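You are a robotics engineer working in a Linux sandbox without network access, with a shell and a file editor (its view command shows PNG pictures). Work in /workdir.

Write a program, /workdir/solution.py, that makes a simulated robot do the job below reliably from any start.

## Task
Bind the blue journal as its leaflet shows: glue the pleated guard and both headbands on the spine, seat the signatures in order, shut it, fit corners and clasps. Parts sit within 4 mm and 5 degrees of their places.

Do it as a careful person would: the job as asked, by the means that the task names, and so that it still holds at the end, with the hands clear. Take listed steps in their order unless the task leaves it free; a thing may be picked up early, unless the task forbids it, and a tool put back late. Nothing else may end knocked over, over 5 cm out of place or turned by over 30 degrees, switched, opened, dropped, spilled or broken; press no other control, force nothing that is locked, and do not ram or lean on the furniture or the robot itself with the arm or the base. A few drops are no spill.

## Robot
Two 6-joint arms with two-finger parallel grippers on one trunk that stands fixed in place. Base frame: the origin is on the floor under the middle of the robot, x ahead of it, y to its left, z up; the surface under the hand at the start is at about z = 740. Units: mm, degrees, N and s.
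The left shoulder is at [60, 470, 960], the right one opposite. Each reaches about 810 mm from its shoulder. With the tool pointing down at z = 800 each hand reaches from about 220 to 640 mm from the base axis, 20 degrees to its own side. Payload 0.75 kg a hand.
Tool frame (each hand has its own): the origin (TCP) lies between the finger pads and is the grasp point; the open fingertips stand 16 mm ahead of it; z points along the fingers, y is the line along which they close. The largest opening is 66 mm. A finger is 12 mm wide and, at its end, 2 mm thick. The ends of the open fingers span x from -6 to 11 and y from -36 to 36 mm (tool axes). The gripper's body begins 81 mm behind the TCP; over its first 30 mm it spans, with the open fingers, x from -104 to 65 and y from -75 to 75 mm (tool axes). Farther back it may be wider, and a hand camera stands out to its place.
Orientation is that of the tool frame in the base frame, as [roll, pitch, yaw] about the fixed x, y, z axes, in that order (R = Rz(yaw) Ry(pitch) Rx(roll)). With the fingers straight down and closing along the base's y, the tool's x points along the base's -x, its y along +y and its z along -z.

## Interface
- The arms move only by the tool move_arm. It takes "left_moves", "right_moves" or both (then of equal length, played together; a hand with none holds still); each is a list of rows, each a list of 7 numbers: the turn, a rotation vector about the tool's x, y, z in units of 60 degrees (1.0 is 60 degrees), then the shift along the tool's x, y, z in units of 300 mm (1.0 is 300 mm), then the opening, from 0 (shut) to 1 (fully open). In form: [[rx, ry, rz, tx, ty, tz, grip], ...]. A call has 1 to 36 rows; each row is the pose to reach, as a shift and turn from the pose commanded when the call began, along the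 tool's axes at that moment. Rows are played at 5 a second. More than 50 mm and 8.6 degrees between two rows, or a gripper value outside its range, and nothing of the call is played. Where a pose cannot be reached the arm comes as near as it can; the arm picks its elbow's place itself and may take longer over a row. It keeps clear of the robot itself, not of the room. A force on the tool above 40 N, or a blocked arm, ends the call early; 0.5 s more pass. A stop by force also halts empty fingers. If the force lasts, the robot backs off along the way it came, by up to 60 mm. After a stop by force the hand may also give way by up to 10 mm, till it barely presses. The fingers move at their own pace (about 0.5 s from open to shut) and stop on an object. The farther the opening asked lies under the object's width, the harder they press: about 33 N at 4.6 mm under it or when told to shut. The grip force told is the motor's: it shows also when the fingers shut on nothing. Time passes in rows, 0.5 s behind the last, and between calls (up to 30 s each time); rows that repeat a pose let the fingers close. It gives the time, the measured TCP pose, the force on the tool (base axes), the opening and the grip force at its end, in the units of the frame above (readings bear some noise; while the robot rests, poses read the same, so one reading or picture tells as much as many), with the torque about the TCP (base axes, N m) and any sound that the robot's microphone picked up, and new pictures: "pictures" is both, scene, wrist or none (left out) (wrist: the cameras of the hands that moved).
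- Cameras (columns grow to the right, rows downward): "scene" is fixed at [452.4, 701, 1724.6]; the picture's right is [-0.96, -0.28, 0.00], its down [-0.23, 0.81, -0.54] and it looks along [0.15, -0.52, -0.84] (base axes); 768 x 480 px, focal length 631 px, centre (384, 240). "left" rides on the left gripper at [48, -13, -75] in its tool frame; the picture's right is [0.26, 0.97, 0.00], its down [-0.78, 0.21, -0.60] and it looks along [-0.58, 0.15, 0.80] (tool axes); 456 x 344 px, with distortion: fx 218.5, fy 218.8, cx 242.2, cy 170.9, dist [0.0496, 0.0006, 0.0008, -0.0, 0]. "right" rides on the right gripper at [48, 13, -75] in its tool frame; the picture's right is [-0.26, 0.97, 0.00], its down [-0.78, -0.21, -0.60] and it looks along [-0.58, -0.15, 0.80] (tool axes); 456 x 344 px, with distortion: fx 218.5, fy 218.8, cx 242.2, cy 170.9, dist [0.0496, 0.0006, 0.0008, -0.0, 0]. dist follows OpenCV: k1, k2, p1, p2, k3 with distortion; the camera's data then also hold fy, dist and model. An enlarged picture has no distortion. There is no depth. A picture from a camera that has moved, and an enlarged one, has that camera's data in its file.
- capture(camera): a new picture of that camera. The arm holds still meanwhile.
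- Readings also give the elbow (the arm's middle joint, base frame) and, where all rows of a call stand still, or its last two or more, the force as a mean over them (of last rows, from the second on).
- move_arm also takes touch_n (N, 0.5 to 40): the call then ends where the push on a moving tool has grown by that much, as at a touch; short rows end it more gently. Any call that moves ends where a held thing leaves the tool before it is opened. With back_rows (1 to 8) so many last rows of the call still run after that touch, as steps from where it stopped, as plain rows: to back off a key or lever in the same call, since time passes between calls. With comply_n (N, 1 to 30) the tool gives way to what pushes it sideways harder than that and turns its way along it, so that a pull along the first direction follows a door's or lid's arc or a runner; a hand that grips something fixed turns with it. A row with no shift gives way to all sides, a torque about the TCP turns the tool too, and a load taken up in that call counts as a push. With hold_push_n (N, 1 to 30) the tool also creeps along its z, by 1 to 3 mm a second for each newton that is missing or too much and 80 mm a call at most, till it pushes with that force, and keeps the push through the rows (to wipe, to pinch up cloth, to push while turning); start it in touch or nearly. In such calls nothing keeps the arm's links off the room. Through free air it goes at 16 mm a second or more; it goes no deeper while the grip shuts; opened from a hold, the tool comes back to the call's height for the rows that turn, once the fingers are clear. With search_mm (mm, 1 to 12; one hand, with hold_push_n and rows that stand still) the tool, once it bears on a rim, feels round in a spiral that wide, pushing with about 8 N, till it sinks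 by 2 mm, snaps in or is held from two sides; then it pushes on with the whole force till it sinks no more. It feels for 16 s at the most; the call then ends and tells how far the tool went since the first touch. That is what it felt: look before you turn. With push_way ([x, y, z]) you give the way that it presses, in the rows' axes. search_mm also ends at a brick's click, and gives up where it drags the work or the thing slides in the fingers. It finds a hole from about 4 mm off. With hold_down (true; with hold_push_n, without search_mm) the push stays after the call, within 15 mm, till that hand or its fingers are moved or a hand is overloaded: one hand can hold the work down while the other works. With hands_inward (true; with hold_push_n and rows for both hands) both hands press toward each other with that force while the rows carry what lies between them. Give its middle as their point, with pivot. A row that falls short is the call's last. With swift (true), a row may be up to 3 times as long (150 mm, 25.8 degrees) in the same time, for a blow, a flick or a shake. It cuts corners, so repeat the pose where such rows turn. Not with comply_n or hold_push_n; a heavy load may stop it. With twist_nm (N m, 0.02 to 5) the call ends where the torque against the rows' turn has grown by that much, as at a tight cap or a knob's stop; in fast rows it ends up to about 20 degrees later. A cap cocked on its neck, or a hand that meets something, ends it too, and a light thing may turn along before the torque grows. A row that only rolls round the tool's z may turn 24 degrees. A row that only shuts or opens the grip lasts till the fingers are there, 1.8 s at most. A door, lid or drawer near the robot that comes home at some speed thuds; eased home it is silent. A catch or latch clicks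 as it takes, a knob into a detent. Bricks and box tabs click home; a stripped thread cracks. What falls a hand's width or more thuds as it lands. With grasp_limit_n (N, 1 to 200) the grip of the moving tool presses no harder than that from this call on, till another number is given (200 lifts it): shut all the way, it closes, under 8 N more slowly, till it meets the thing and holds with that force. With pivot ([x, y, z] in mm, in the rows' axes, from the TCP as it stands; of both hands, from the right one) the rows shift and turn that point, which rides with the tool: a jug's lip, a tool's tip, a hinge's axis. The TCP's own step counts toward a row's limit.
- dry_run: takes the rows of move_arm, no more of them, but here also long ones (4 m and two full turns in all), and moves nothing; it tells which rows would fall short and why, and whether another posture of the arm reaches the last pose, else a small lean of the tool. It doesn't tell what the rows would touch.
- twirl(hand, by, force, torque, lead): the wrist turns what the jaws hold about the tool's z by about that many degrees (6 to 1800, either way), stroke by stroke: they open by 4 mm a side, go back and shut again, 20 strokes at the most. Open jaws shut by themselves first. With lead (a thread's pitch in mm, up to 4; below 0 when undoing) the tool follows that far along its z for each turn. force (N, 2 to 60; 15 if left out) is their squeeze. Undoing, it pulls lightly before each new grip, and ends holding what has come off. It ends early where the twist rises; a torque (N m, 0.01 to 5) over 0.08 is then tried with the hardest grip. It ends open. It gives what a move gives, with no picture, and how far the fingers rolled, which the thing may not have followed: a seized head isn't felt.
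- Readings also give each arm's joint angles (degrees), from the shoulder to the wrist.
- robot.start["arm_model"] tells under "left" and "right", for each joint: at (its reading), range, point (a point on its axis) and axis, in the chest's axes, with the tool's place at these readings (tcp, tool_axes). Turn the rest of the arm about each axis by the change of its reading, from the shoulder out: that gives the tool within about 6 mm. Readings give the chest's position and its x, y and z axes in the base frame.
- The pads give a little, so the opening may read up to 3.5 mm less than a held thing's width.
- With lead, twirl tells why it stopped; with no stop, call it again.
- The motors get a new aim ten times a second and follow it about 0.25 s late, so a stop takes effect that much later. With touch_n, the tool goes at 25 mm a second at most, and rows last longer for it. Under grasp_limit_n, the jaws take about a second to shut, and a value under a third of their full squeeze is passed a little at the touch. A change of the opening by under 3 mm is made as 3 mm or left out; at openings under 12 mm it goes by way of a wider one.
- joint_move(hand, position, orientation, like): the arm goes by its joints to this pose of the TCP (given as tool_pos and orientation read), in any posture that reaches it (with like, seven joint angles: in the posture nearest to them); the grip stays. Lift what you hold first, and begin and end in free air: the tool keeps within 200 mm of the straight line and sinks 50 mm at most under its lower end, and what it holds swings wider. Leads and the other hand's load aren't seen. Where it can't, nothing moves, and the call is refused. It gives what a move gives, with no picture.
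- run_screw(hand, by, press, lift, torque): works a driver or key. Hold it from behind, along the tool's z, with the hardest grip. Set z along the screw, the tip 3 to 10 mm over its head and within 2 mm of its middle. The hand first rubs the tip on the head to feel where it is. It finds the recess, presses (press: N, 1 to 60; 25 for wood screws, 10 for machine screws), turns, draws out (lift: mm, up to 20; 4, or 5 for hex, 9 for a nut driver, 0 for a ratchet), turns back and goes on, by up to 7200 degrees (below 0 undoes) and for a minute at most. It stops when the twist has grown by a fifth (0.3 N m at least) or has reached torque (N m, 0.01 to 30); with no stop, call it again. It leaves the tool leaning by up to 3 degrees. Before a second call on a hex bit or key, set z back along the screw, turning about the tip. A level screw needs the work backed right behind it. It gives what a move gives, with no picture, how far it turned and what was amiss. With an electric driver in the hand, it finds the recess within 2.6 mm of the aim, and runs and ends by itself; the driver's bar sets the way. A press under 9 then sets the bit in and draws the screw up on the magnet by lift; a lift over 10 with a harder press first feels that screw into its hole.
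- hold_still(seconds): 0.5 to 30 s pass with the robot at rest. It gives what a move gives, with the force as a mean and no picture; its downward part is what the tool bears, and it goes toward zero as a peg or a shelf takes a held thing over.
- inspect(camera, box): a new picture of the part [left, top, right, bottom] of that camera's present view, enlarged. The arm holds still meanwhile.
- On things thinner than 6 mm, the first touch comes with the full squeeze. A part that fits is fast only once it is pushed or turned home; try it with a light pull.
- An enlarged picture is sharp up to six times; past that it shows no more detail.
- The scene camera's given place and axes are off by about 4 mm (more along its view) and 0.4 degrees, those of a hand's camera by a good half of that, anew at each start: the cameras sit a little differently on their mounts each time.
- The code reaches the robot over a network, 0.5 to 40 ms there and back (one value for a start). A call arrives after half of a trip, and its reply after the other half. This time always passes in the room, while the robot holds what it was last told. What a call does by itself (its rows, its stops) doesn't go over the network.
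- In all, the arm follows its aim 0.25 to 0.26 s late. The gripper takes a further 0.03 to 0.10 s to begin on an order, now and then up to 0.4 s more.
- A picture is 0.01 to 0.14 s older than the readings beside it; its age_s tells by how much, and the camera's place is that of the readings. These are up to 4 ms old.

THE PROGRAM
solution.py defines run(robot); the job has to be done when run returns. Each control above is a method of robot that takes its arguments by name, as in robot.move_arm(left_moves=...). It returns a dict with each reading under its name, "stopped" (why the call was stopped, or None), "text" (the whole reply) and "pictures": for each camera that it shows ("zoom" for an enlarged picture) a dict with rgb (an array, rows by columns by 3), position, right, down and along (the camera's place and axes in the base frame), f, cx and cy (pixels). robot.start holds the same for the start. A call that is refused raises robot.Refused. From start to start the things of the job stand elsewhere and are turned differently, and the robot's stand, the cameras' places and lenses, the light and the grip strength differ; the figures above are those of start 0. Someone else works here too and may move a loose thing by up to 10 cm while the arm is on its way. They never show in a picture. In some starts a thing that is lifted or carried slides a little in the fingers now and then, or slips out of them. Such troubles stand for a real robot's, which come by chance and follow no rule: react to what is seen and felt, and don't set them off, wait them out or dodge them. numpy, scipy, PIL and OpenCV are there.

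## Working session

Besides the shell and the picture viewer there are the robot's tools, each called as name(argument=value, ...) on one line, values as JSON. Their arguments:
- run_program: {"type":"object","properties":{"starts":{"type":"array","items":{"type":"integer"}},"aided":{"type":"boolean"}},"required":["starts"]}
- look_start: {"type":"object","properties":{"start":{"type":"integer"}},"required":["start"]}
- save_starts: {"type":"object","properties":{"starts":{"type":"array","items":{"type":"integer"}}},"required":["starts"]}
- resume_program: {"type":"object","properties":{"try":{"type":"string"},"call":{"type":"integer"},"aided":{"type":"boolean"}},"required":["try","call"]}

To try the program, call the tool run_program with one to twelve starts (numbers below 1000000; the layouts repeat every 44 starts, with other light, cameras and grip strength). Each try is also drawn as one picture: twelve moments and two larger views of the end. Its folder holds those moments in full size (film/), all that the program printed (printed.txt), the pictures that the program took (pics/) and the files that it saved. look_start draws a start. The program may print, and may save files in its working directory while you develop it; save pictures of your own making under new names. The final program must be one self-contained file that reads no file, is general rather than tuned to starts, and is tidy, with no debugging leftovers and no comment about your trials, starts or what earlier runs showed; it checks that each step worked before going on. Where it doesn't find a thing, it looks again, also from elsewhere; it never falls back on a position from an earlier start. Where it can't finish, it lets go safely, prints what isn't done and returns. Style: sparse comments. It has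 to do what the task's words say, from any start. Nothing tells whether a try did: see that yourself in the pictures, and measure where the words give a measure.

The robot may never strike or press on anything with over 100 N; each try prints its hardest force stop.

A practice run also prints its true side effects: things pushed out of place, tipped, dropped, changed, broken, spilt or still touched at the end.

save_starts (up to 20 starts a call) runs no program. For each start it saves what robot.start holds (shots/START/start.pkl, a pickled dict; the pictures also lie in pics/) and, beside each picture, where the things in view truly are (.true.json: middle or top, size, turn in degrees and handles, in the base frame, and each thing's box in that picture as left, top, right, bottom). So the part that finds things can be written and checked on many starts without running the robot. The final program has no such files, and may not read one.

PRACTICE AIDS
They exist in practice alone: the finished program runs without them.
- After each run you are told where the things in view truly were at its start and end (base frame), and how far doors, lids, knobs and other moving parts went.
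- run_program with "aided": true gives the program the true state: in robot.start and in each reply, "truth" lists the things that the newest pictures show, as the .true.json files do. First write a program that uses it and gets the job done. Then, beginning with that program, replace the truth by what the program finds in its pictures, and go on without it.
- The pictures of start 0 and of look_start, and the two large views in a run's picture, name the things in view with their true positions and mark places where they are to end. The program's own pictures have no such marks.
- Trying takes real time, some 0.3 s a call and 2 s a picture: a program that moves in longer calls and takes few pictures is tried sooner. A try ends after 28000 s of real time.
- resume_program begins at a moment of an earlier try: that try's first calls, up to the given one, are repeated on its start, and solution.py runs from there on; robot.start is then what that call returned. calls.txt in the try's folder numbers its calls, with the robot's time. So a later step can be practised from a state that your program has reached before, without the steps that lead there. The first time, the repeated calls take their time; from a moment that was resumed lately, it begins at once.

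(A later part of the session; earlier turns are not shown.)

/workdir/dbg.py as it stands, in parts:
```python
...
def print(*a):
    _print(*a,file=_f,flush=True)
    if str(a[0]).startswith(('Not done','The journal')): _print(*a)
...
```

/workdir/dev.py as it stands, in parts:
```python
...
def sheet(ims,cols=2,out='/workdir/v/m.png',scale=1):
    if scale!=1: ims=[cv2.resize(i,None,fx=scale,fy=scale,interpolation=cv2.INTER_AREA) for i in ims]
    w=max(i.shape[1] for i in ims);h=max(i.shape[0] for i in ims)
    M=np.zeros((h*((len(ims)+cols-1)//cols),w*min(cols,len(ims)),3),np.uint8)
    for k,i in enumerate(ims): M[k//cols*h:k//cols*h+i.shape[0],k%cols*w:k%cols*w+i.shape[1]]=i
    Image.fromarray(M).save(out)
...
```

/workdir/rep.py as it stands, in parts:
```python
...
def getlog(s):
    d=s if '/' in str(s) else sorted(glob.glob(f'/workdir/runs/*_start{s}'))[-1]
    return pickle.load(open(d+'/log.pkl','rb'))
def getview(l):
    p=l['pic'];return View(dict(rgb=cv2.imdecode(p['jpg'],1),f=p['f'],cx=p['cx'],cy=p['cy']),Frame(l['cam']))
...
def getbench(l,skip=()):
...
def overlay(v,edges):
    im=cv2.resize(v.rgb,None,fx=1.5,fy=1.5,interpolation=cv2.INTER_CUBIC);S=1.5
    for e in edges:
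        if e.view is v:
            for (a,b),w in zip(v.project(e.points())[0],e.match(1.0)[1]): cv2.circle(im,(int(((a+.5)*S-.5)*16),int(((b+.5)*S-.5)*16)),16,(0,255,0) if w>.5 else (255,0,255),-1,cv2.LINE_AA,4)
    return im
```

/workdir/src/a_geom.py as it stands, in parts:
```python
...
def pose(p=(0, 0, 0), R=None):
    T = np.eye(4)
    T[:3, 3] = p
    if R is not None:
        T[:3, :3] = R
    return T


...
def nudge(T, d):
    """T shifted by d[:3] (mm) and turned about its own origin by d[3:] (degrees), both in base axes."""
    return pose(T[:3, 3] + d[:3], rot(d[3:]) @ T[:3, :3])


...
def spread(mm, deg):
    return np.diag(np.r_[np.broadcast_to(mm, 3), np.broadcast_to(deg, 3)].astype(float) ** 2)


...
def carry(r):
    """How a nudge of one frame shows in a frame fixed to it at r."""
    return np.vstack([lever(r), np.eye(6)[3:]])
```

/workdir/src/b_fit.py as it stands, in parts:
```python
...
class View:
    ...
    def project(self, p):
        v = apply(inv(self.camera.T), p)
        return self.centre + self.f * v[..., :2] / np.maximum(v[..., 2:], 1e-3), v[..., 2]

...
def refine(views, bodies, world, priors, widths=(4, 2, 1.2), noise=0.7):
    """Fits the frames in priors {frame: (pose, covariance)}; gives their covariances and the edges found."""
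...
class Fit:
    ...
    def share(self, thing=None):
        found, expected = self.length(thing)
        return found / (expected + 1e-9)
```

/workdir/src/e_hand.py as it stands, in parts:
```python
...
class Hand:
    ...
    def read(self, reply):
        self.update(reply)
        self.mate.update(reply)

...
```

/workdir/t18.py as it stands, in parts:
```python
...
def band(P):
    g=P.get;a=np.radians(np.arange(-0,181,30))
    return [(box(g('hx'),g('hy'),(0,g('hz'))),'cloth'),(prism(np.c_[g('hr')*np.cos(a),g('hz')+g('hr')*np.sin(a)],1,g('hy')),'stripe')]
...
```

```bash
cd /workdir
for s in 2 9 14; do ./lg $s 'look|bring' 190 '== 5 ' | grep -B2 bring | grep look | sed -E 's/\| tool \[[^]]*\] ?//g; s/\| case.*//' ; done; cat > t43.py <<'EOF'
exec(open('rep.py').read())
ims=[]
for s,idx in eval(sys.argv[1]):
    L=getlog(s);b=getbench(L[idx]);band=b.W[-1];V=[getview(L[k]) for k in(idx-2,idx)]
    T0=band.T;res=[]
    for a in range(-12,13,3):
        band.T=nudge(T0@pose([0,0,12]),np.r_[0,0,0,a*Y])@pose([0,0,-12]);r=carry(band.p-band.middle)
        f=refine(V,[band],b.W,{band:(band.T,r@spread(1,(.3,.01,.3))@r.T)},widths=(4,2,1.2));res.append((a,f.share(),band.T))
    print(s,idx,' '.join(f'{a}:{x:.2f}' for a,x,_ in res))
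    band.T=T0;f=refine(V,[band],b.W,{band:(T0,spread(1e-3,1e-3))})
    for v in V:
        im=overlay(v,f.edges);uv=(v.project(band.middle)[0]*1.5).astype(int);h=int(v.f/v.project(band.middle)[1]*1.5*(26 if v is V[0] else 17))
        im=cv2.getRectSubPix(im,(2*h,2*h),tuple(map(float,uv)));ims.append(cv2.resize(im,(325,325),interpolation=cv2.INTER_CUBIC))
sheet(ims,4)
EOF
```

```text
  look101 0.8 | headband 0.73 [-0.9 -0.1 -0.1 -0.2 -5.1 -0.6] 
  look105 0.76 | headband 0.71 [0 0 0.1 -0.4 -0.2 -0.2] 
  look117 0.77 | headband 0.66 [0.3 0 -0.4 0 -1.1 0] 
  look121 0.72 | headband 0.64 [0.9 0 -0.2 0 2.9 0] 
  look108 0.71 | headband 0.64 [0.1 0.1 0 0.1 -1.1 0] 
  look112 0.77 | headband 0.64 [0.1 0.1 -0.2 -0.1 -0.2 0] 
  look124 0.74 | headband 0.67 [-1.3 0 -0.1 -0.1 -7.4 0] 
  look128 0.78 | headband 0.73 [0 0 0.1 0 0 0] 
  look108 0.76 | headband 0.71 [-1.0 0.1 -0.2 -0.4 -4.9 0] 
  look112 0.69 | headband 0.66 [0 0.1 0.1 -0.5 -0.3 -0.2] 
  look124 0.74 | headband 0.66 [-1.2 -0.1 0 -0.1 -7.9 -0.1] 
  look128 0.68 | headband 0.66 [0 0.1 0 0 -0.2 0.1] 
```

```bash
cd /workdir; python3 t43.py '[(14,124),(14,108),(9,124),(2,101)]'
```

```text
14 124 -12:0.49 -9:0.55 -6:0.55 -3:0.65 0:0.68 3:0.61 6:0.44 9:0.36 12:0.27
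14 108 -12:0.43 -9:0.44 -6:0.47 -3:0.60 0:0.69 3:0.54 6:0.43 9:0.37 12:0.34
9 124 -12:0.45 -9:0.46 -6:0.51 -3:0.63 0:0.66 3:0.57 6:0.44 9:0.37 12:0.33
2 101 -12:0.51 -9:0.53 -6:0.56 -3:0.68 0:0.73 3:0.62 6:0.49 9:0.43 12:0.40
```

View /workdir/v/m.png

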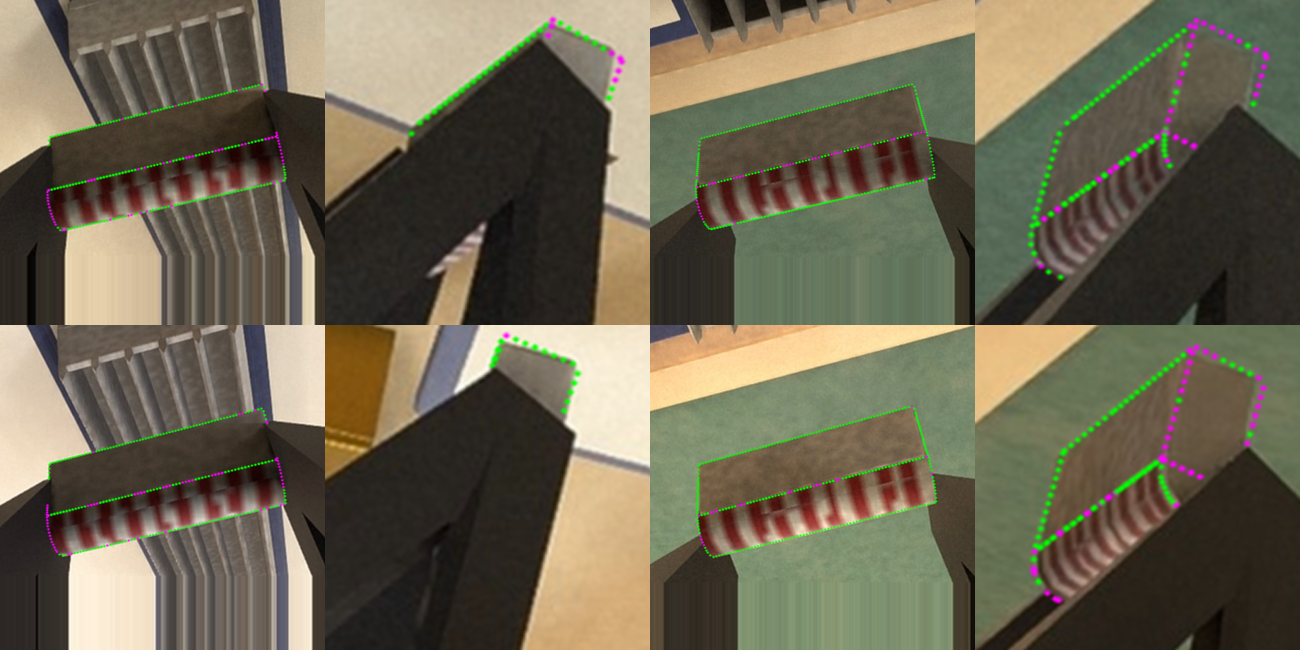

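```bash
cd /workdir; cat > lp <<'EOF'
#!/bin/bash
# compact story of a log: lp START FROM TO
./lg $1 '==|Trouble|>>|plan|take|lower|fitted|lead|second|parts|drag|seat|square|STRAY' 400 "$2" "$3" | grep -v 'changed by as much' | sed -E 's/ call ([0-9]+) clock/ c\1 t/; s/what=//; s/pleated guard/guard/g; s/headband/band/g; s/ n=[0-9]+//; s/cost=([0-9]+)[.0-9]* awk=([0-9]+)[.0-9]* slants=/c\1 a\2 /; s/ open=[0-9.]+//; s/([0-9])\.0\b/\1/g; s/ at=//; s/end=\[[^]]*\] //; s/lower miss=\[[^]]*\]/lower/; s/^  //' | cut -c1-${4:-130} | awk '{ if ($1=="plan") printf "%s; ", substr($0,6); else print }'
EOF
chmod +x lp; ./lp 17 '== 1 ' '== 3 ' | head -60
```

```text
== 1 tidying the parts c19 t 14 cpu 4
lead 3 0.69 [131.3 -250.6] band [124.9 -251.6 -18.8] y0 T29
lead 4 0.72 [34.6 -189.6] clasp [27.5 -193.7 -14.2] y164 T0
lead 5 0.33 [210.4 -290] clasp [208.8 -265.9 -22.2] y136 T0
second 7 0.68 [124.9 -251.6] band [125.4 -251.7 -17.5] y180 T27
lead 9 0.76 [-130.8 -39.2] guard [-138.1 -44.8 -18.7] y166 T0
lead 10 0.71 [-156.8 -316.1] band [-157.2 -314.4 -19] y20 T1
lead 11 0.73 [-143.1 -197.7] clasp [-143.5 -197.9 -14.2] y85 T0
second 13 0.71 [-138.1 -44.8] guard [-138.8 -48.3 -19.6] y166 T5
second 15 0.71 [-157.2 -314.4] band [-157.1 -314.6 -20.5] y20 T2
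band c11 a7 [14 40][0 -9 11]; Trouble: the band has to be taken in another way
lead 21 0.71 [131.8 -250.8] band [126.7 -251.7 -18.8] y0 T33
second 23 0.68 [126.7 -251.7] band [125.1 -251.8 -17.4] y180 T27
guard c2 a2 [5.7 5][0 0 9]; Trouble: the guard has to be taken in another way
lead 30 0.76 [-131.1 -38.3] guard [-138.6 -45.5 -21.2] y166 T2
second 32 0.73 [-138.6 -45.5] guard [-139.9 -48 -17] y166 T1
band c2 a2 [6.3 4.9][0 0 13]; STRAYED band was=0.34 now=0.73
take gap=34.80 band est=[341 -309.7 757][-2.1 -1.7] true=[344 -301 756]y-160T0
lower band est=[432.6 -213.3 756.8][0.4 -0.6] true=[435 -207 777]y179T5
Trouble: the band is not where it was
parts clasp [27.5 -193.7 -14.2] y164 T0; clasp [-143.5 -197.9 -14.2] y85 T0; band [125.1 -251.8 -17.4] y180 T27; guard [-139.9 -48
== 2 laying out guard and bands c143 t 206 cpu 55
drag miss=[0 0.2 0 0 0 -0.1] p=[384.5 0.2 774]
lead 48 0.76 [217.5 -246.1] band [228.8 -245.5 -26] y6 T0
lead 49 0.33 [-38 -218] band [-55.8 -209.5 -22] y90 T90
lead 51 0.34 [-32.9 -219.2] band [-40.9 -220 -18] y6 T0
lead 53 0.42 [-31.2 -234.6] band [-46.7 -225.1 -18] y142 T0
second 55 0.28 [-46.7 -225.1] band [-57.4 -209.4 -22] y90 T90
lead 58 0.27 [-197.8 -288.5] guard [-180.3 -331.5 -25.5] y180 T13
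lead 59 0.25 [-117 -411] guard [-155.8 -406.7 -20.4] y90 T4
lead 60 0.40 [-39.7 -206.9] band [-46.9 -214.7 -22] y68 T90
second 62 0.29 [-46.9 -214.7] band [-60 -213.5 -18] y89 T0
lead 65 0.32 [85.6 30.4] band [86.4 29.5 8.3] y90 T18
lead 67 0.64 [-120.9 -26] guard [-144.2 -46.1 -18.1] y166 T2
lead 68 0.53 [-33.5 -200] band [-46.3 -212.3 -22] y62 T90
lead 69 0.60 [-135.5 -71] band [-142.2 -88.3 -22] y76 T90
second 71 0.61 [-144.2 -46.1] guard [-140.1 -49.9 -17.6] y166 T1
guard c3 a2 [10.1 10][0 0 9]; band; band; band c4 a3 [20 20][0 0 11]; take gap=6.80 band est=[613.5 -245.5 748][0 0] true=[617 -237 748]y-174T0
Trouble: the binding board is not where it was
== 2 laying out guard and bands c263 t 380 cpu 86
lower band est=[613 -246.8 748][-0.4 0.2] true=[614 -238 748]y-174T1
guard c3 a2 [10.1 9.9][0 0 9]; band; band; band c4 a3 [20 20][0 0 11]; take gap=6.80 band est=[615.2 -246.5 747.9][-0.1 0] true=[614 -239 748]y-175T0
STRAYED band was=0.50 now=0.61
lower band est=[394.1 -259.8 758][0 -0.1] true=[397 -250 759]y152T9
band c14 a5 [30.1 29.9][-4 0 15]; band; band c3 a1 [10.1 9.9][2 0 10]; band; band; band; band; band; band; band; band c3 a1 [10.1 9.9][2 0 10]; band; band; band; band; band; band; band; lead 94 0.30 [-38.4 -217.6] band [-55.8 -209.1 -22] y90 T90
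lead 96 0.33 [-32.4 -218.4] band [-40.2 -219.7 -18] y7 T0
lead 98 0.42 [-31.6 -235.6] band [-47.2 -225.1 -18] y142 T0
lead 99 0.22 [-182.8 196.8] band [-170.2 181.3 -29] y92 T108
second 101 0.30 [-47.2 -225.1] band [-60.2 -208.9 -18] y88 T0
lead 104 0.39 [-39.7 -206.9] band [-46.7 -221.1 -18] y66 T0
second 106 0.24 [-46.7 -221.1] band [-60 -211.8 -18] y88 T0
lead 109 0.76 [85 7] band [77.8 -10.5 6.5] y90 T6
second 111 0.46 [77.8 -10.5] band [64.8 -16.7 -1.2] y180 T92
band c3 a1 [10.1 9.9][2 0 10]; band; band; band; band; band; band; band; lead 113 0.29 [-38 -218] band [-55.2 -208.9 -22] y90 T90
lead 115 0.35 [-32.4 -219.5] band [-39.9 -219.6 -18] y6 T0
lead 117 0.30 [-30.9 -235.5] band [-28.1 -235.3 -18] y179 T0
lead 118 0.32 [-196.6 156.6] band [-201.3 171.4 -30] y90 T90
lead 121 0.38 [-40.3 -206] band [-47.6 -222.7 -18] y67 T0
second 123 0.26 [-47.6 -222.7] band [-60.1 -209.8 -18] y89 T0
lead 127 0.51 [-32.7 -200.3] band [-45.9 -212.3 -22] y61 T90
```

```bash
cd /workdir && ls && wc -l src/*.py dbg.py && cat build.sh
```

```text
__pycache__
base0.py
build.sh
cal.pkl
dbg.py
dbg_old.py
dev.py
e.py
e_old.py
ed.py
fing.pkl
fitp.py
fm.pkl
kin.py
lg
lp
mont.py
o.txt
off.py
pics
rep.py
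runs
shots
show.py
solution.py
src
src_ctx5
start0
t1.py
t10.py
t11.py
t12.py
t13.py
t14.py
t15.py
t16.py
t17.py
t18.py
t19.py
t2.py
t20.py
t21.py
t22.py
t23.py
t24.py
t25.py
t26.py
t27.py
t28.py
t29.py
t3.py
t30.py
t31.py
t32.py
t4.py
t40.py
t41.py
t42.py
t43.py
t5.py
t6.py
t7.py
t8.py
t9.py
v
x.py
    86 src/a_geom.py
   400 src/b_fit.py
    82 src/c_models.py
    45 src/d_kin.py
   270 src/e_hand.py
   242 src/f_bench.py
   187 src/g_find.py
   258 src/h_grasp.py
   424 src/i_job.py
   113 dbg.py
  2107 total
#!/bin/bash
cd /workdir; cat src/[a-y]_*.py "$@" > solution.py; python3 -m py_compile solution.py
```

```bash
cd /workdir && cat src/a_geom.py src/b_fit.py
```

```text
from collections import namedtuple
from functools import partial
from itertools import product

import cv2
import numpy as np
from scipy.optimize import linear_sum_assignment
from scipy.spatial import ConvexHull, cKDTree
from scipy.spatial.transform import Rotation

X, Y, Z = np.eye(3)
DOWN = np.diag([-1.0, 1.0, -1.0])


def rot(v):
    return cv2.Rodrigues(np.radians(np.asarray(v, float)))[0]


def rotvec(R):
    return Rotation.from_matrix(R).as_rotvec(degrees=True)


def pose(p=(0, 0, 0), R=None):
    T = np.eye(4)
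    T[:3, 3] = p
    if R is not None:
        T[:3, :3] = R
    return T


def above(T, height):
    return pose(height * Z) @ T


def over(T, height):
    """A tool's pose drawn upward in the plane of its fingers."""
    return pose(height * unit(Z - T[2, 1] * T[:3, 1])) @ T


def inv(T):
    return pose(-T[:3, :3].T @ T[:3, 3], T[:3, :3].T)


def apply(T, p):
    return np.asarray(p, float) @ T[:3, :3].T + T[:3, 3]


def unit(v):
    return v / (np.linalg.norm(v, axis=-1, keepdims=True) + 1e-12)


def nudge(T, d):
    """T shifted by d[:3] (mm) and turned about its own origin by d[3:] (degrees), both in base axes."""
    return pose(T[:3, 3] + d[:3], rot(d[3:]) @ T[:3, :3])


def gap_between(A, B):
    """The nudge that takes B to A."""
    return np.r_[A[:3, 3] - B[:3, 3], rotvec(A[:3, :3] @ B[:3, :3].T)]


def heading(T):
    return np.degrees(np.arctan2(T[1, 0] - T[0, 1], T[0, 0] + T[1, 1]))


def spread(mm, deg):
    return np.diag(np.r_[np.broadcast_to(mm, 3), np.broadcast_to(deg, 3)].astype(float) ** 2)


def turned(cov, R):
    both = np.kron(np.eye(2), R)
    return both @ cov @ both.T


def lever(r):
    """How points at r from an origin move with a nudge."""
    r = np.radians(np.asarray(r, float))
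    J = np.zeros(r.shape[:-1] + (3, 6))
    J[..., :3] = np.eye(3)
    J[..., 3], J[..., 4], J[..., 5] = np.cross(X, r), np.cross(Y, r), np.cross(Z, r)
    return J


def carry(r):
    """How a nudge of one frame shows in a frame fixed to it at r."""
    return np.vstack([lever(r), np.eye(6)[3:]])


# ---------------------------------------------------------------- matching models to pictures

COLOUR = dict(cream=(232, 210, 180), lining=(215, 195, 170), navy=(58, 56, 95), brown=(140, 85, 58),
              green=(70, 125, 75), wood=(205, 160, 105), block=(190, 135, 85), mat=(85, 110, 85),
              grey=(115, 105, 95), steel=(135, 125, 115), brass=(205, 150, 35), black=(28, 25, 22),
              paper=(190, 165, 125), stripe=(200, 125, 115), cloth=(165, 145, 125), white=(225, 215, 205),
              cork=(165, 110, 65), red=(165, 45, 45), yellow=(195, 160, 45), blue=(45, 85, 150),
              purple=(90, 50, 130), ink=(120, 105, 90))
STUFF = list(COLOUR)
TONE = np.array([[1 / 3, 1 / 3, 1 / 3], [0.6, 0.6, -1.2], [1.3, -1.3, 0]], np.float32)


def tone(rgb):
    """Log brightness, yellowness and redness."""
    return np.log(np.asarray(rgb, np.float32) + 14) @ TONE.T


STUFF_TONE = tone(list(COLOUR.values()))


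class Shape:
    """A union of convex solids, each given as (points, stuff[, weight of its edges])."""

    def __init__(self, solids, step=0.5):
        planes, pts, dirs, order, weight, probes = [], [], [], [], [], []
        for solid in solids:
            corners, w = np.asarray(solid[0], float), solid[2] if len(solid) > 2 else 1.0
            hull = ConvexHull(corners)
            eq = hull.equations
            planes.append(eq[np.unique(eq.round(3) + 0.0, axis=0, return_index=True)[1]])
            for i, (tri, beside) in enumerate(zip(hull.simplices, hull.neighbors)):
                for k, j in enumerate(beside):
                    if j > i and eq[i, :3] @ eq[j, :3] < 0.999:
                        a, b = corners[np.delete(tri, k)]
                        length = np.linalg.norm(b - a)
                        probes.append(np.linspace(a, b, int(length / 2.5) + 2))
                        n = max(int(length / step), 1) if w else 0
                        pts.append(a + np.outer((np.arange(n) + 0.5) / max(n, 1), b - a))
                        dirs.append(np.tile((b - a) / max(n, 1), (n, 1)))
                        order.append(np.arange(n) - n // 2)
                        weight.append(np.full(n, w))
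        most = max(map(len, planes))
        self.planes = np.array([np.vstack([p] + [p[:1]] * (most - len(p))) for p in planes], np.float32)
        self.stuff = np.array([STUFF.index(s[1]) for s in solids])
        self.corners = np.vstack([s[0] for s in solids])
        self.low, self.high = self.corners.min(0), self.corners.max(0)
        self.boxes = np.array([(np.min(s[0], 0), np.max(s[0], 0)) for s in solids])
        self.pts, self.dirs, self.order, self.weight, self.probes = map(np.concatenate, (pts, dirs, order, weight, probes))
        self.middle, self.radius = (self.low + self.high) / 2, np.linalg.norm(self.high - self.low) / 2

    def distance(self, p, most):
        """How near the nearest of the points comes, up to most; below 0 it is inside."""
        p = p[((p > self.low - most) & (p < self.high + most)).all(1)]
        for planes, (low, high) in zip(self.planes, self.boxes) if len(p) else ():
            outside = np.maximum(low - p, p - high)
            near = outside.max(1) < most
            if near.any():
                d = (p[near] @ planes[:, :3].T + planes[:, 3]).max(1)
                most = min(most, np.where(d > 0, np.maximum(d, np.linalg.norm(outside[near].clip(0), axis=1)), d).min())
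        return most

    def cast(self, eye, rays):
        """Distance, normal and stuff of the first hit of each ray."""
        depth, normal, stuff = np.full(len(rays), np.inf), np.zeros((len(rays), 3)), np.full(len(rays), -1)
        safe = np.where(np.abs(rays) < 1e-9, 1e-9, rays)
        a, b = (self.low - 0.1 - eye) / safe, (self.high + 0.1 - eye) / safe
        near = np.flatnonzero(np.maximum(a, b).min(1) > np.maximum(np.minimum(a, b).max(1), 0))
        if len(near):
            faces = self.planes.transpose(1, 0, 2)
            slope = faces[..., :3] @ rays[near].T.astype(np.float32) + np.float32(1e-12)
            t = -(faces[..., :3] @ eye + faces[..., 3]).astype(np.float32)[..., None] / slope
            entry = np.where(slope < 0, t, -np.inf)
            first = entry.max(0)
            first[(first > np.where(slope > 0, t, np.inf).min(0)) | (first < 0)] = np.inf
            k, i = first.argmin(0), np.arange(len(near))
            depth[near], stuff[near] = first[k, i], self.stuff[k]
            normal[near] = self.planes[k, entry[:, k, i].argmax(0), :3]
        return depth, normal, stuff


class Frame:
    """Something with a pose: its own, or one relative to a parent."""

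    def __init__(self, T=None, parent=None):
        self.parent, self.local = parent, np.eye(4)
        if T is not None:
            self.T = T

    @property
    def T(self):
        return self.local if self.parent is None else self.parent.T @ self.local

    @T.setter
    def T(self, T):
        self.local = T if self.parent is None else inv(self.parent.T) @ T

    @property
    def p(self):
        return self.T[:3, 3]

    @property
    def R(self):
        return self.T[:3, :3]

    def attach(self, parent):
        T = self.T
        self.parent = parent
        self.T = T

    def rides(self, other):
        return self is other or (self.parent is not None and self.parent.rides(other))


class Body(Frame):
    def __init__(self, name, shape, T=None, parent=None):
        super().__init__(T, parent)
        self.name, self.shape = name, shape
        # How unsure its pose is, in the parent's axes, and how much that grows from one look to the next.
        self.cov = self.play = None
        # Where it was taken from, on the binding board.
        self.origin = None

    @property
    def corners(self):
        return apply(self.T, self.shape.corners)

    @property
    def middle(self):
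        return apply(self.T, self.shape.middle)


def clearance(these, those, most=25.0):
    """The least distance between two lists of (shape, pose), up to most."""
    for a, A in these:
        back = inv(A)
        for b, B in those:
            D = back @ B
            centre = apply(D, b.middle)
            if np.linalg.norm(np.maximum(a.low - centre, centre - a.high).clip(0)) < b.radius + most:
                most = b.distance(apply(inv(D), a.probes), most)
                most = a.distance(apply(D, b.probes), most) if b is not TABLE else most
            if most < -1:
                return most
    return most


class View:
    """A picture without distortion, taken from a camera frame."""

    def __init__(self, picture, camera):
        self.camera, self.f = camera, picture['f']
        self.centre = np.array([picture['cx'], picture['cy']]) - 0.5
        self.rgb = np.ascontiguousarray(picture['rgb'])
        self.size = np.array(self.rgb.shape[1::-1])
        self.smooth = cv2.GaussianBlur(self.rgb.astype(np.float32), (0, 0), 0.8)
        self.maps, self.blinds = {}, []

    def project(self, p):
        v = apply(inv(self.camera.T), p)
        return self.centre + self.f * v[..., :2] / np.maximum(v[..., 2:], 1e-3), v[..., 2]

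    def rays(self, uv):
        xy = (np.asarray(uv, float) - self.centre) / self.f
        return unit(np.concatenate([xy, np.ones_like(xy[..., :1])], -1)) @ self.camera.R.T

    def on_plane(self, uv, z):
        d = self.rays(uv)
        return self.camera.p + d * (z - self.camera.p[2]) / d[..., 2:]

    def inside(self, uv, margin=0):
        return ((uv >= margin) & (uv <= self.size - 1 - margin)).all(-1)

    def sample(self, uv):
        uv = uv.astype(np.float32)
        return cv2.remap(self.smooth, uv[..., 0], uv[..., 1], cv2.INTER_LINEAR, borderMode=cv2.BORDER_REPLICATE)

    def cast(self, bodies, uv):
        rays, n = self.rays(uv), len(uv)
        depth, normal, stuff, owner = np.full(n, np.inf), np.zeros((n, 3)), np.full(n, -1), np.full(n, -1)
        for i, body in enumerate(bodies):
            T = body.T
            d, m, s = body.shape.cast(apply(inv(T), self.camera.p), rays @ T[:3, :3])
            hit = d < depth
            depth[hit], normal[hit], stuff[hit], owner[hit] = d[hit], m[hit] @ T[:3, :3].T, s[hit], i
        return depth, normal, stuff, owner

    def motion(self, p, body, frame):
        """How the picture of a body's points moves with a nudge of the frame."""
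        sign = float(body.rides(frame)) - float(self.camera.rides(frame))
        if not sign:
            return np.zeros((len(p), 2, 6))
        R = self.camera.R
        v = (p - self.camera.p) @ R
        flow = (R.T[:2] - v[:, :2, None] / v[:, 2:, None] * R[:, 2]) * (self.f / v[:, 2, None, None])
        return sign * flow @ lever(p - frame.p)

    def response(self, direction, change, blur):
        """A half-size map of how near each pixel is to an edge of that direction and change of tone."""
        if 'slope' not in self.maps:
            small = tone(cv2.resize(self.smooth, tuple(self.size // 2), interpolation=cv2.INTER_AREA))
            self.maps['slope'] = [cv2.Scharr(small, -1, a, 1 - a, scale=1 / 16) for a in (1, 0)]
        key = (direction, change)
        if key not in self.maps:
            gx, gy = self.maps['slope']
            c, s = np.float32(np.cos(direction * np.pi / 8)), np.float32(np.sin(direction * np.pi / 8))
            self.maps[key] = edge_score(c * gx + s * gy, c * gy - s * gx, unit(np.float32(change)) * 0.9)
        if key + (blur,) not in self.maps:
            wide = cv2.dilate(self.maps[key], np.ones((2 * (blur // 2) + 1,) * 2, np.uint8))
            self.maps[key + (blur,)] = cv2.GaussianBlur(wide, (0, 0), 0.4 + blur / 2)
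        return self.maps[key + (blur,)]


def edge_score(across, along, change):
    """0 to 1 for gradients of tone; change is the expected direction, as long as it is certain."""
    a2, b2 = np.einsum('...i,...i', across, across), np.einsum('...i,...i', along, along)
    a = np.sqrt(a2) + 1e-6
    sure = np.sqrt(np.einsum('...i,...i', change, change)) + 1e-6
    agree = np.clip(np.einsum('...i,...i', across, change) / (a * sure) * 1.2 + 0.25, 0, 1)
    return (a2 / (a2 + 0.015) * (a2 / (a2 + 2 * b2 + 1e-6)) * (1 - sure + sure * agree)).astype(np.float32)


class Edges:
    """Points on the edges of a body that a view should show."""

    def __init__(self, view, body, world, most=260, margin=4):
        self.view, self.body = view, body
        shape, T = body.shape, body.T
        p = apply(T, shape.pts)
        uv, z = view.project(p)
        i = np.flatnonzero((z > 20) & view.inside(uv, margin))
        step = view.project(p[i] + shape.dirs[i] @ T[:3, :3].T)[0] - uv[i]
        length = np.linalg.norm(step, axis=1) + 1e-6
        self.spacing = max(3.0, length.sum() / (4 * most))
        keep = shape.order[i] % np.maximum(np.round(self.spacing / length), 1) == 0
        i, normal = i[keep], unit(step[keep])[:, ::-1] * [1, -1]
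        far = np.linalg.norm(p[i] - view.camera.p, axis=1)
        keep = view.cast([body], uv[i])[0] > far - 0.25
        i, normal, far = i[keep], normal[keep], far[keep]
        bodies = [body] + [b for b in world if b is not body] + view.blinds
        hits = view.cast(bodies, np.vstack([uv[i] - 1.3 * normal, uv[i] + 1.3 * normal]))
        depth, faces, stuff, owner = (a.reshape((2, len(i)) + a.shape[1:]) for a in hits)
        depth = np.minimum(depth, 1e4)
        crease = np.einsum('ij,ij->i', faces[0], faces[1]) < 0.8
        jump = np.abs(depth[0] - depth[1]) > 3 + 12 * far / view.f
        differs = stuff[0] != stuff[1]
        hidden = ((owner > 0) & (depth < far - 0.5 - 3 * far / view.f)).any(0)
        keep = (crease | jump | differs) & ~hidden & (owner == 0).any(0)
        tones = STUFF_TONE[stuff] + np.log(0.62 + 0.38 * np.maximum(faces[..., 2], -0.3))[..., None] * X
        change = np.where((stuff >= 0).all(0)[:, None], tones[1] - tones[0], 0)
        black = stuff == STUFF.index('black')
        shiny = (stuff == STUFF.index('brass')).any(0) & ~black.any(0)
        change[shiny, 0] *= 0.2
        change[black[0] ^ black[1]] = np.where(black[0], 2.0, -2.0)[black[0] ^ black[1], None] * X
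        size = np.linalg.norm(change, axis=1, keepdims=True)
        keep &= ~black.all(0)
        i = i[keep]
        self.local, self.normal = shape.pts[i], normal[keep]
        self.change = (unit(change) * np.clip((size - 0.3) / 0.4, 0, np.where(shiny, 0.5, 0.95)[:, None]))[keep].astype(np.float32)
        self.weight = shape.weight[i] * np.where(differs, 1, 0.5)[keep]
        self.telling = self.weight * (0.3 + np.linalg.norm(self.change, axis=1))
        self.n, self.kinds = len(i), None

    def points(self):
        return apply(self.body.T, self.local)

    def tally(self, u, v, blur):
        """The summed edge response of the points, for each column of their places u, v in the picture."""
        if self.kinds is None:
            turn = np.round(np.arctan2(self.normal[:, 1], self.normal[:, 0]) * 8 / np.pi).astype(int) % 16
            sure = np.linalg.norm(self.change, axis=1, keepdims=True) > 0.45
            change = (np.round(1.2 * unit(self.change)) * sure * np.where(turn < 8, 1, -1)[:, None]).astype(int)
            self.kinds = np.unique(np.c_[turn % 8, change], axis=0, return_inverse=True)
        score = 0
        for k, kind in enumerate(self.kinds[0]):
            mine = self.kinds[1].ravel() == k
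            chart = self.view.response(kind[0], tuple(kind[1:]), int(np.clip(blur / 2, 1, 6)))
            x, y = (np.float32(a[mine]) / 2 - 0.25 for a in (u, v))
            score = score + self.telling[mine] @ cv2.remap(chart, x, y, cv2.INTER_NEAREST, borderValue=0.2)
        return score

    def measure(self, reach):
        """Finds the likeliest edges along each normal."""
        view, t = self.view, np.arange(-reach - 2, reach + 3)
        self.uv = view.project(self.points())[0]
        line = self.uv[:, None] + t[:, None] * self.normal[:, None]
        side = 1.5 * (self.normal[:, ::-1] * [1, -1])[:, None]
        a, mid, b = (view.sample(line + k * side) for k in (-1, 0, 1))
        rgb = (a + mid + b) / 3
        across = (rgb[:, 2:] - rgb[:, :-2]) / (rgb[:, 1:-1] + 14) @ TONE.T
        along = ((b - a) / (rgb + 14))[:, 1:-1] @ TONE.T / 1.5
        score = edge_score(1.6 * across, 1.6 * along, self.change[:, None]) * view.inside(line[:, 1:-1], 1)
        level = cv2.blur(rgb, (7, 1))[:, 1:-1]
        steep = np.linalg.norm((rgb[:, 2:] - rgb[:, :-2]) / (level.mean(-1, keepdims=True) + 200) @ TONE.T, axis=-1)
        lo, top, hi = steep[:, :-2], steep[:, 1:-1], steep[:, 2:]
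        score = np.where((top >= lo) & (top > hi), score[:, 1:-1], 0)
        place = t[2:-2] + np.clip(0.5 * (hi - lo) / np.maximum(2 * top - lo - hi, 1e-9), -0.5, 0.5)
        best = np.argsort(-score, 1)[:, :6]
        self.place, self.score = np.take_along_axis(place, best, 1), np.take_along_axis(score, best, 1)

    def match(self, width):
        """Offsets to the measured edges and how far each is to be trusted."""
        moved = np.einsum('ij,ij->i', self.view.project(self.points())[0] - self.uv, self.normal)
        off = self.place - moved[:, None]
        w = self.score ** 2 * np.exp(-0.5 * (off / width) ** 2)
        total = w.sum(1)
        return (w * off).sum(1) / (total + 1e-9), total / (total + 0.08)


def outline(views, bodies, world, most=260, margin=4):
    found = (Edges(v, b, world, most, margin) for v in views for b in bodies)
    return [e for e in found if e.n > 2]


def search(views, bodies, world, frame, cov, tries=1500, rounds=4):
    """Moves the frame, within cov, to where the edges of the bodies lie on edges in the views."""
    rng = np.random.default_rng(0)
    parts = [(e, e.view.project(e.points())[0], e.view.motion(e.points(), e.body, frame)) for e in outline(views, bodies, world, 130)]
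    parts = [(e, np.float32(uv[..., None]), np.float32(J)) for e, uv, J in parts if J.any()]
    if not parts:
        return 0.0
    total = sum(e.telling.sum() for e, _, _ in parts)
    precision = np.linalg.inv(cov + 1e-9 * np.eye(6))
    root = np.linalg.cholesky(cov + 1e-9 * np.eye(6))
    seeds = np.zeros((1, 6))
    for k in range(rounds):
        scale = 0.42 ** k
        d = seeds[rng.integers(len(seeds), size=tries)] + scale * rng.normal(size=(tries, 6)) @ root.T
        d[:len(seeds)] = seeds
        score = -0.004 * np.einsum('ij,jk,ik->i', d, precision, d)
        for e, uv, J in parts:
            at = uv + (J.reshape(-1, 6) @ np.float32(d.T)).reshape(-1, 2, tries)
            score += e.tally(at[:, 0], at[:, 1], 0.22 * scale * np.sqrt(((J @ root) ** 2).sum((1, 2)).mean())) / total
        seeds = d[np.argsort(-score)[:30 if k == 0 else 10]]
    frame.T = nudge(frame.T, seeds[0])
    return score.max()


def scan(view, bodies, world, frame, radius, step, yaws):
    """Tries the frame at each place of a level grid and each turn; gives (score, pose) of the best place for each turn."""
    start, found = frame.T, []
    grid = np.array([(x, y, 0) for x, y in product(np.arange(-radius, radius + 1, step), repeat=2) if np.hypot(x, y) <= radius])
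    shifts = np.float32(grid @ view.camera.R)
    blur = 0.8 * step * view.f / np.linalg.norm(frame.p - view.camera.p)
    for yaw in yaws:
        frame.T = nudge(start, np.r_[0, 0, 0, yaw * Z])
        score, total = np.zeros(len(grid)), 1e-6
        for e in outline([view], bodies, world, 110):
            v = np.float32(apply(inv(view.camera.T), e.points()))[:, None] + shifts
            u, w = (view.centre[k] + view.f * v[..., k] / np.maximum(v[..., 2], 1) for k in (0, 1))
            score += e.tally(u, w, blur)
            total += e.telling.sum()
        found.append((score.max() / total, pose(grid[score.argmax()]) @ frame.T))
    frame.T = start
    return sorted(found, key=lambda option: -option[0])


def refine(views, bodies, world, priors, widths=(4, 2, 1.2), noise=0.7):
    """Fits the frames in priors {frame: (pose, covariance)}; gives their covariances and the edges found."""
    frames = list(priors)
    means = [T if f.parent is None else inv(f.parent.T) @ T for f, (T, _) in priors.items()]
    base = np.zeros((6 * len(frames),) * 2)
    for k, f in enumerate(frames):
        base[6 * k:6 * k + 6, 6 * k:6 * k + 6] = np.linalg.inv(priors[f][1] + 1e-8 * np.eye(6))
    info, edges = base, []
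    for stage, width in enumerate(widths):
        if stage != 1 or width > 2.5:
            edges = outline(views, bodies, world)
            for e in edges:
                e.measure(int(2.5 * width + 3))
        for _ in range(4):
            pull = [gap_between(T if f.parent is None else f.parent.T @ T, f.T) for f, T in zip(frames, means)]
            info, push = base.copy(), base @ np.concatenate(pull)
            for e in edges:
                off, trust = e.match(width)
                p = e.points()
                J = np.hstack([np.einsum('ij,ijk->ik', e.normal, e.view.motion(p, e.body, f)) for f in frames])
                w = trust * e.weight * min(e.spacing / 25, 1) / max(noise, width / 2) ** 2
                info += J.T @ (J * w[:, None])
                push += J.T @ (w * off)
            step = np.linalg.solve(info, push).reshape(-1, 6)
            for f, d in zip(frames, step):
                f.T = nudge(f.T, d)
    cov = np.linalg.inv(info)
    return Fit({f: cov[6 * k:6 * k + 6, 6 * k:6 * k + 6] for k, f in enumerate(frames)}, views, edges)


class Fit:
    def __init__(self, cov, views, edges):
        self.cov, self.views, self.edges = cov, views, edges
        self.lengths = np.array([(e.weight @ e.match(1.0)[1] * e.spacing, e.weight.sum() * e.spacing) for e in edges]).reshape(-1, 2)

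    def length(self, thing=None):
        """Pixels of edge that were found and that were expected, of a thing with all that rides on it, or of everything."""
        return self.lengths[[thing is None or e.body.rides(thing) for e in self.edges]].sum(0)

    def share(self, thing=None):
        found, expected = self.length(thing)
        return found / (expected + 1e-9)
```

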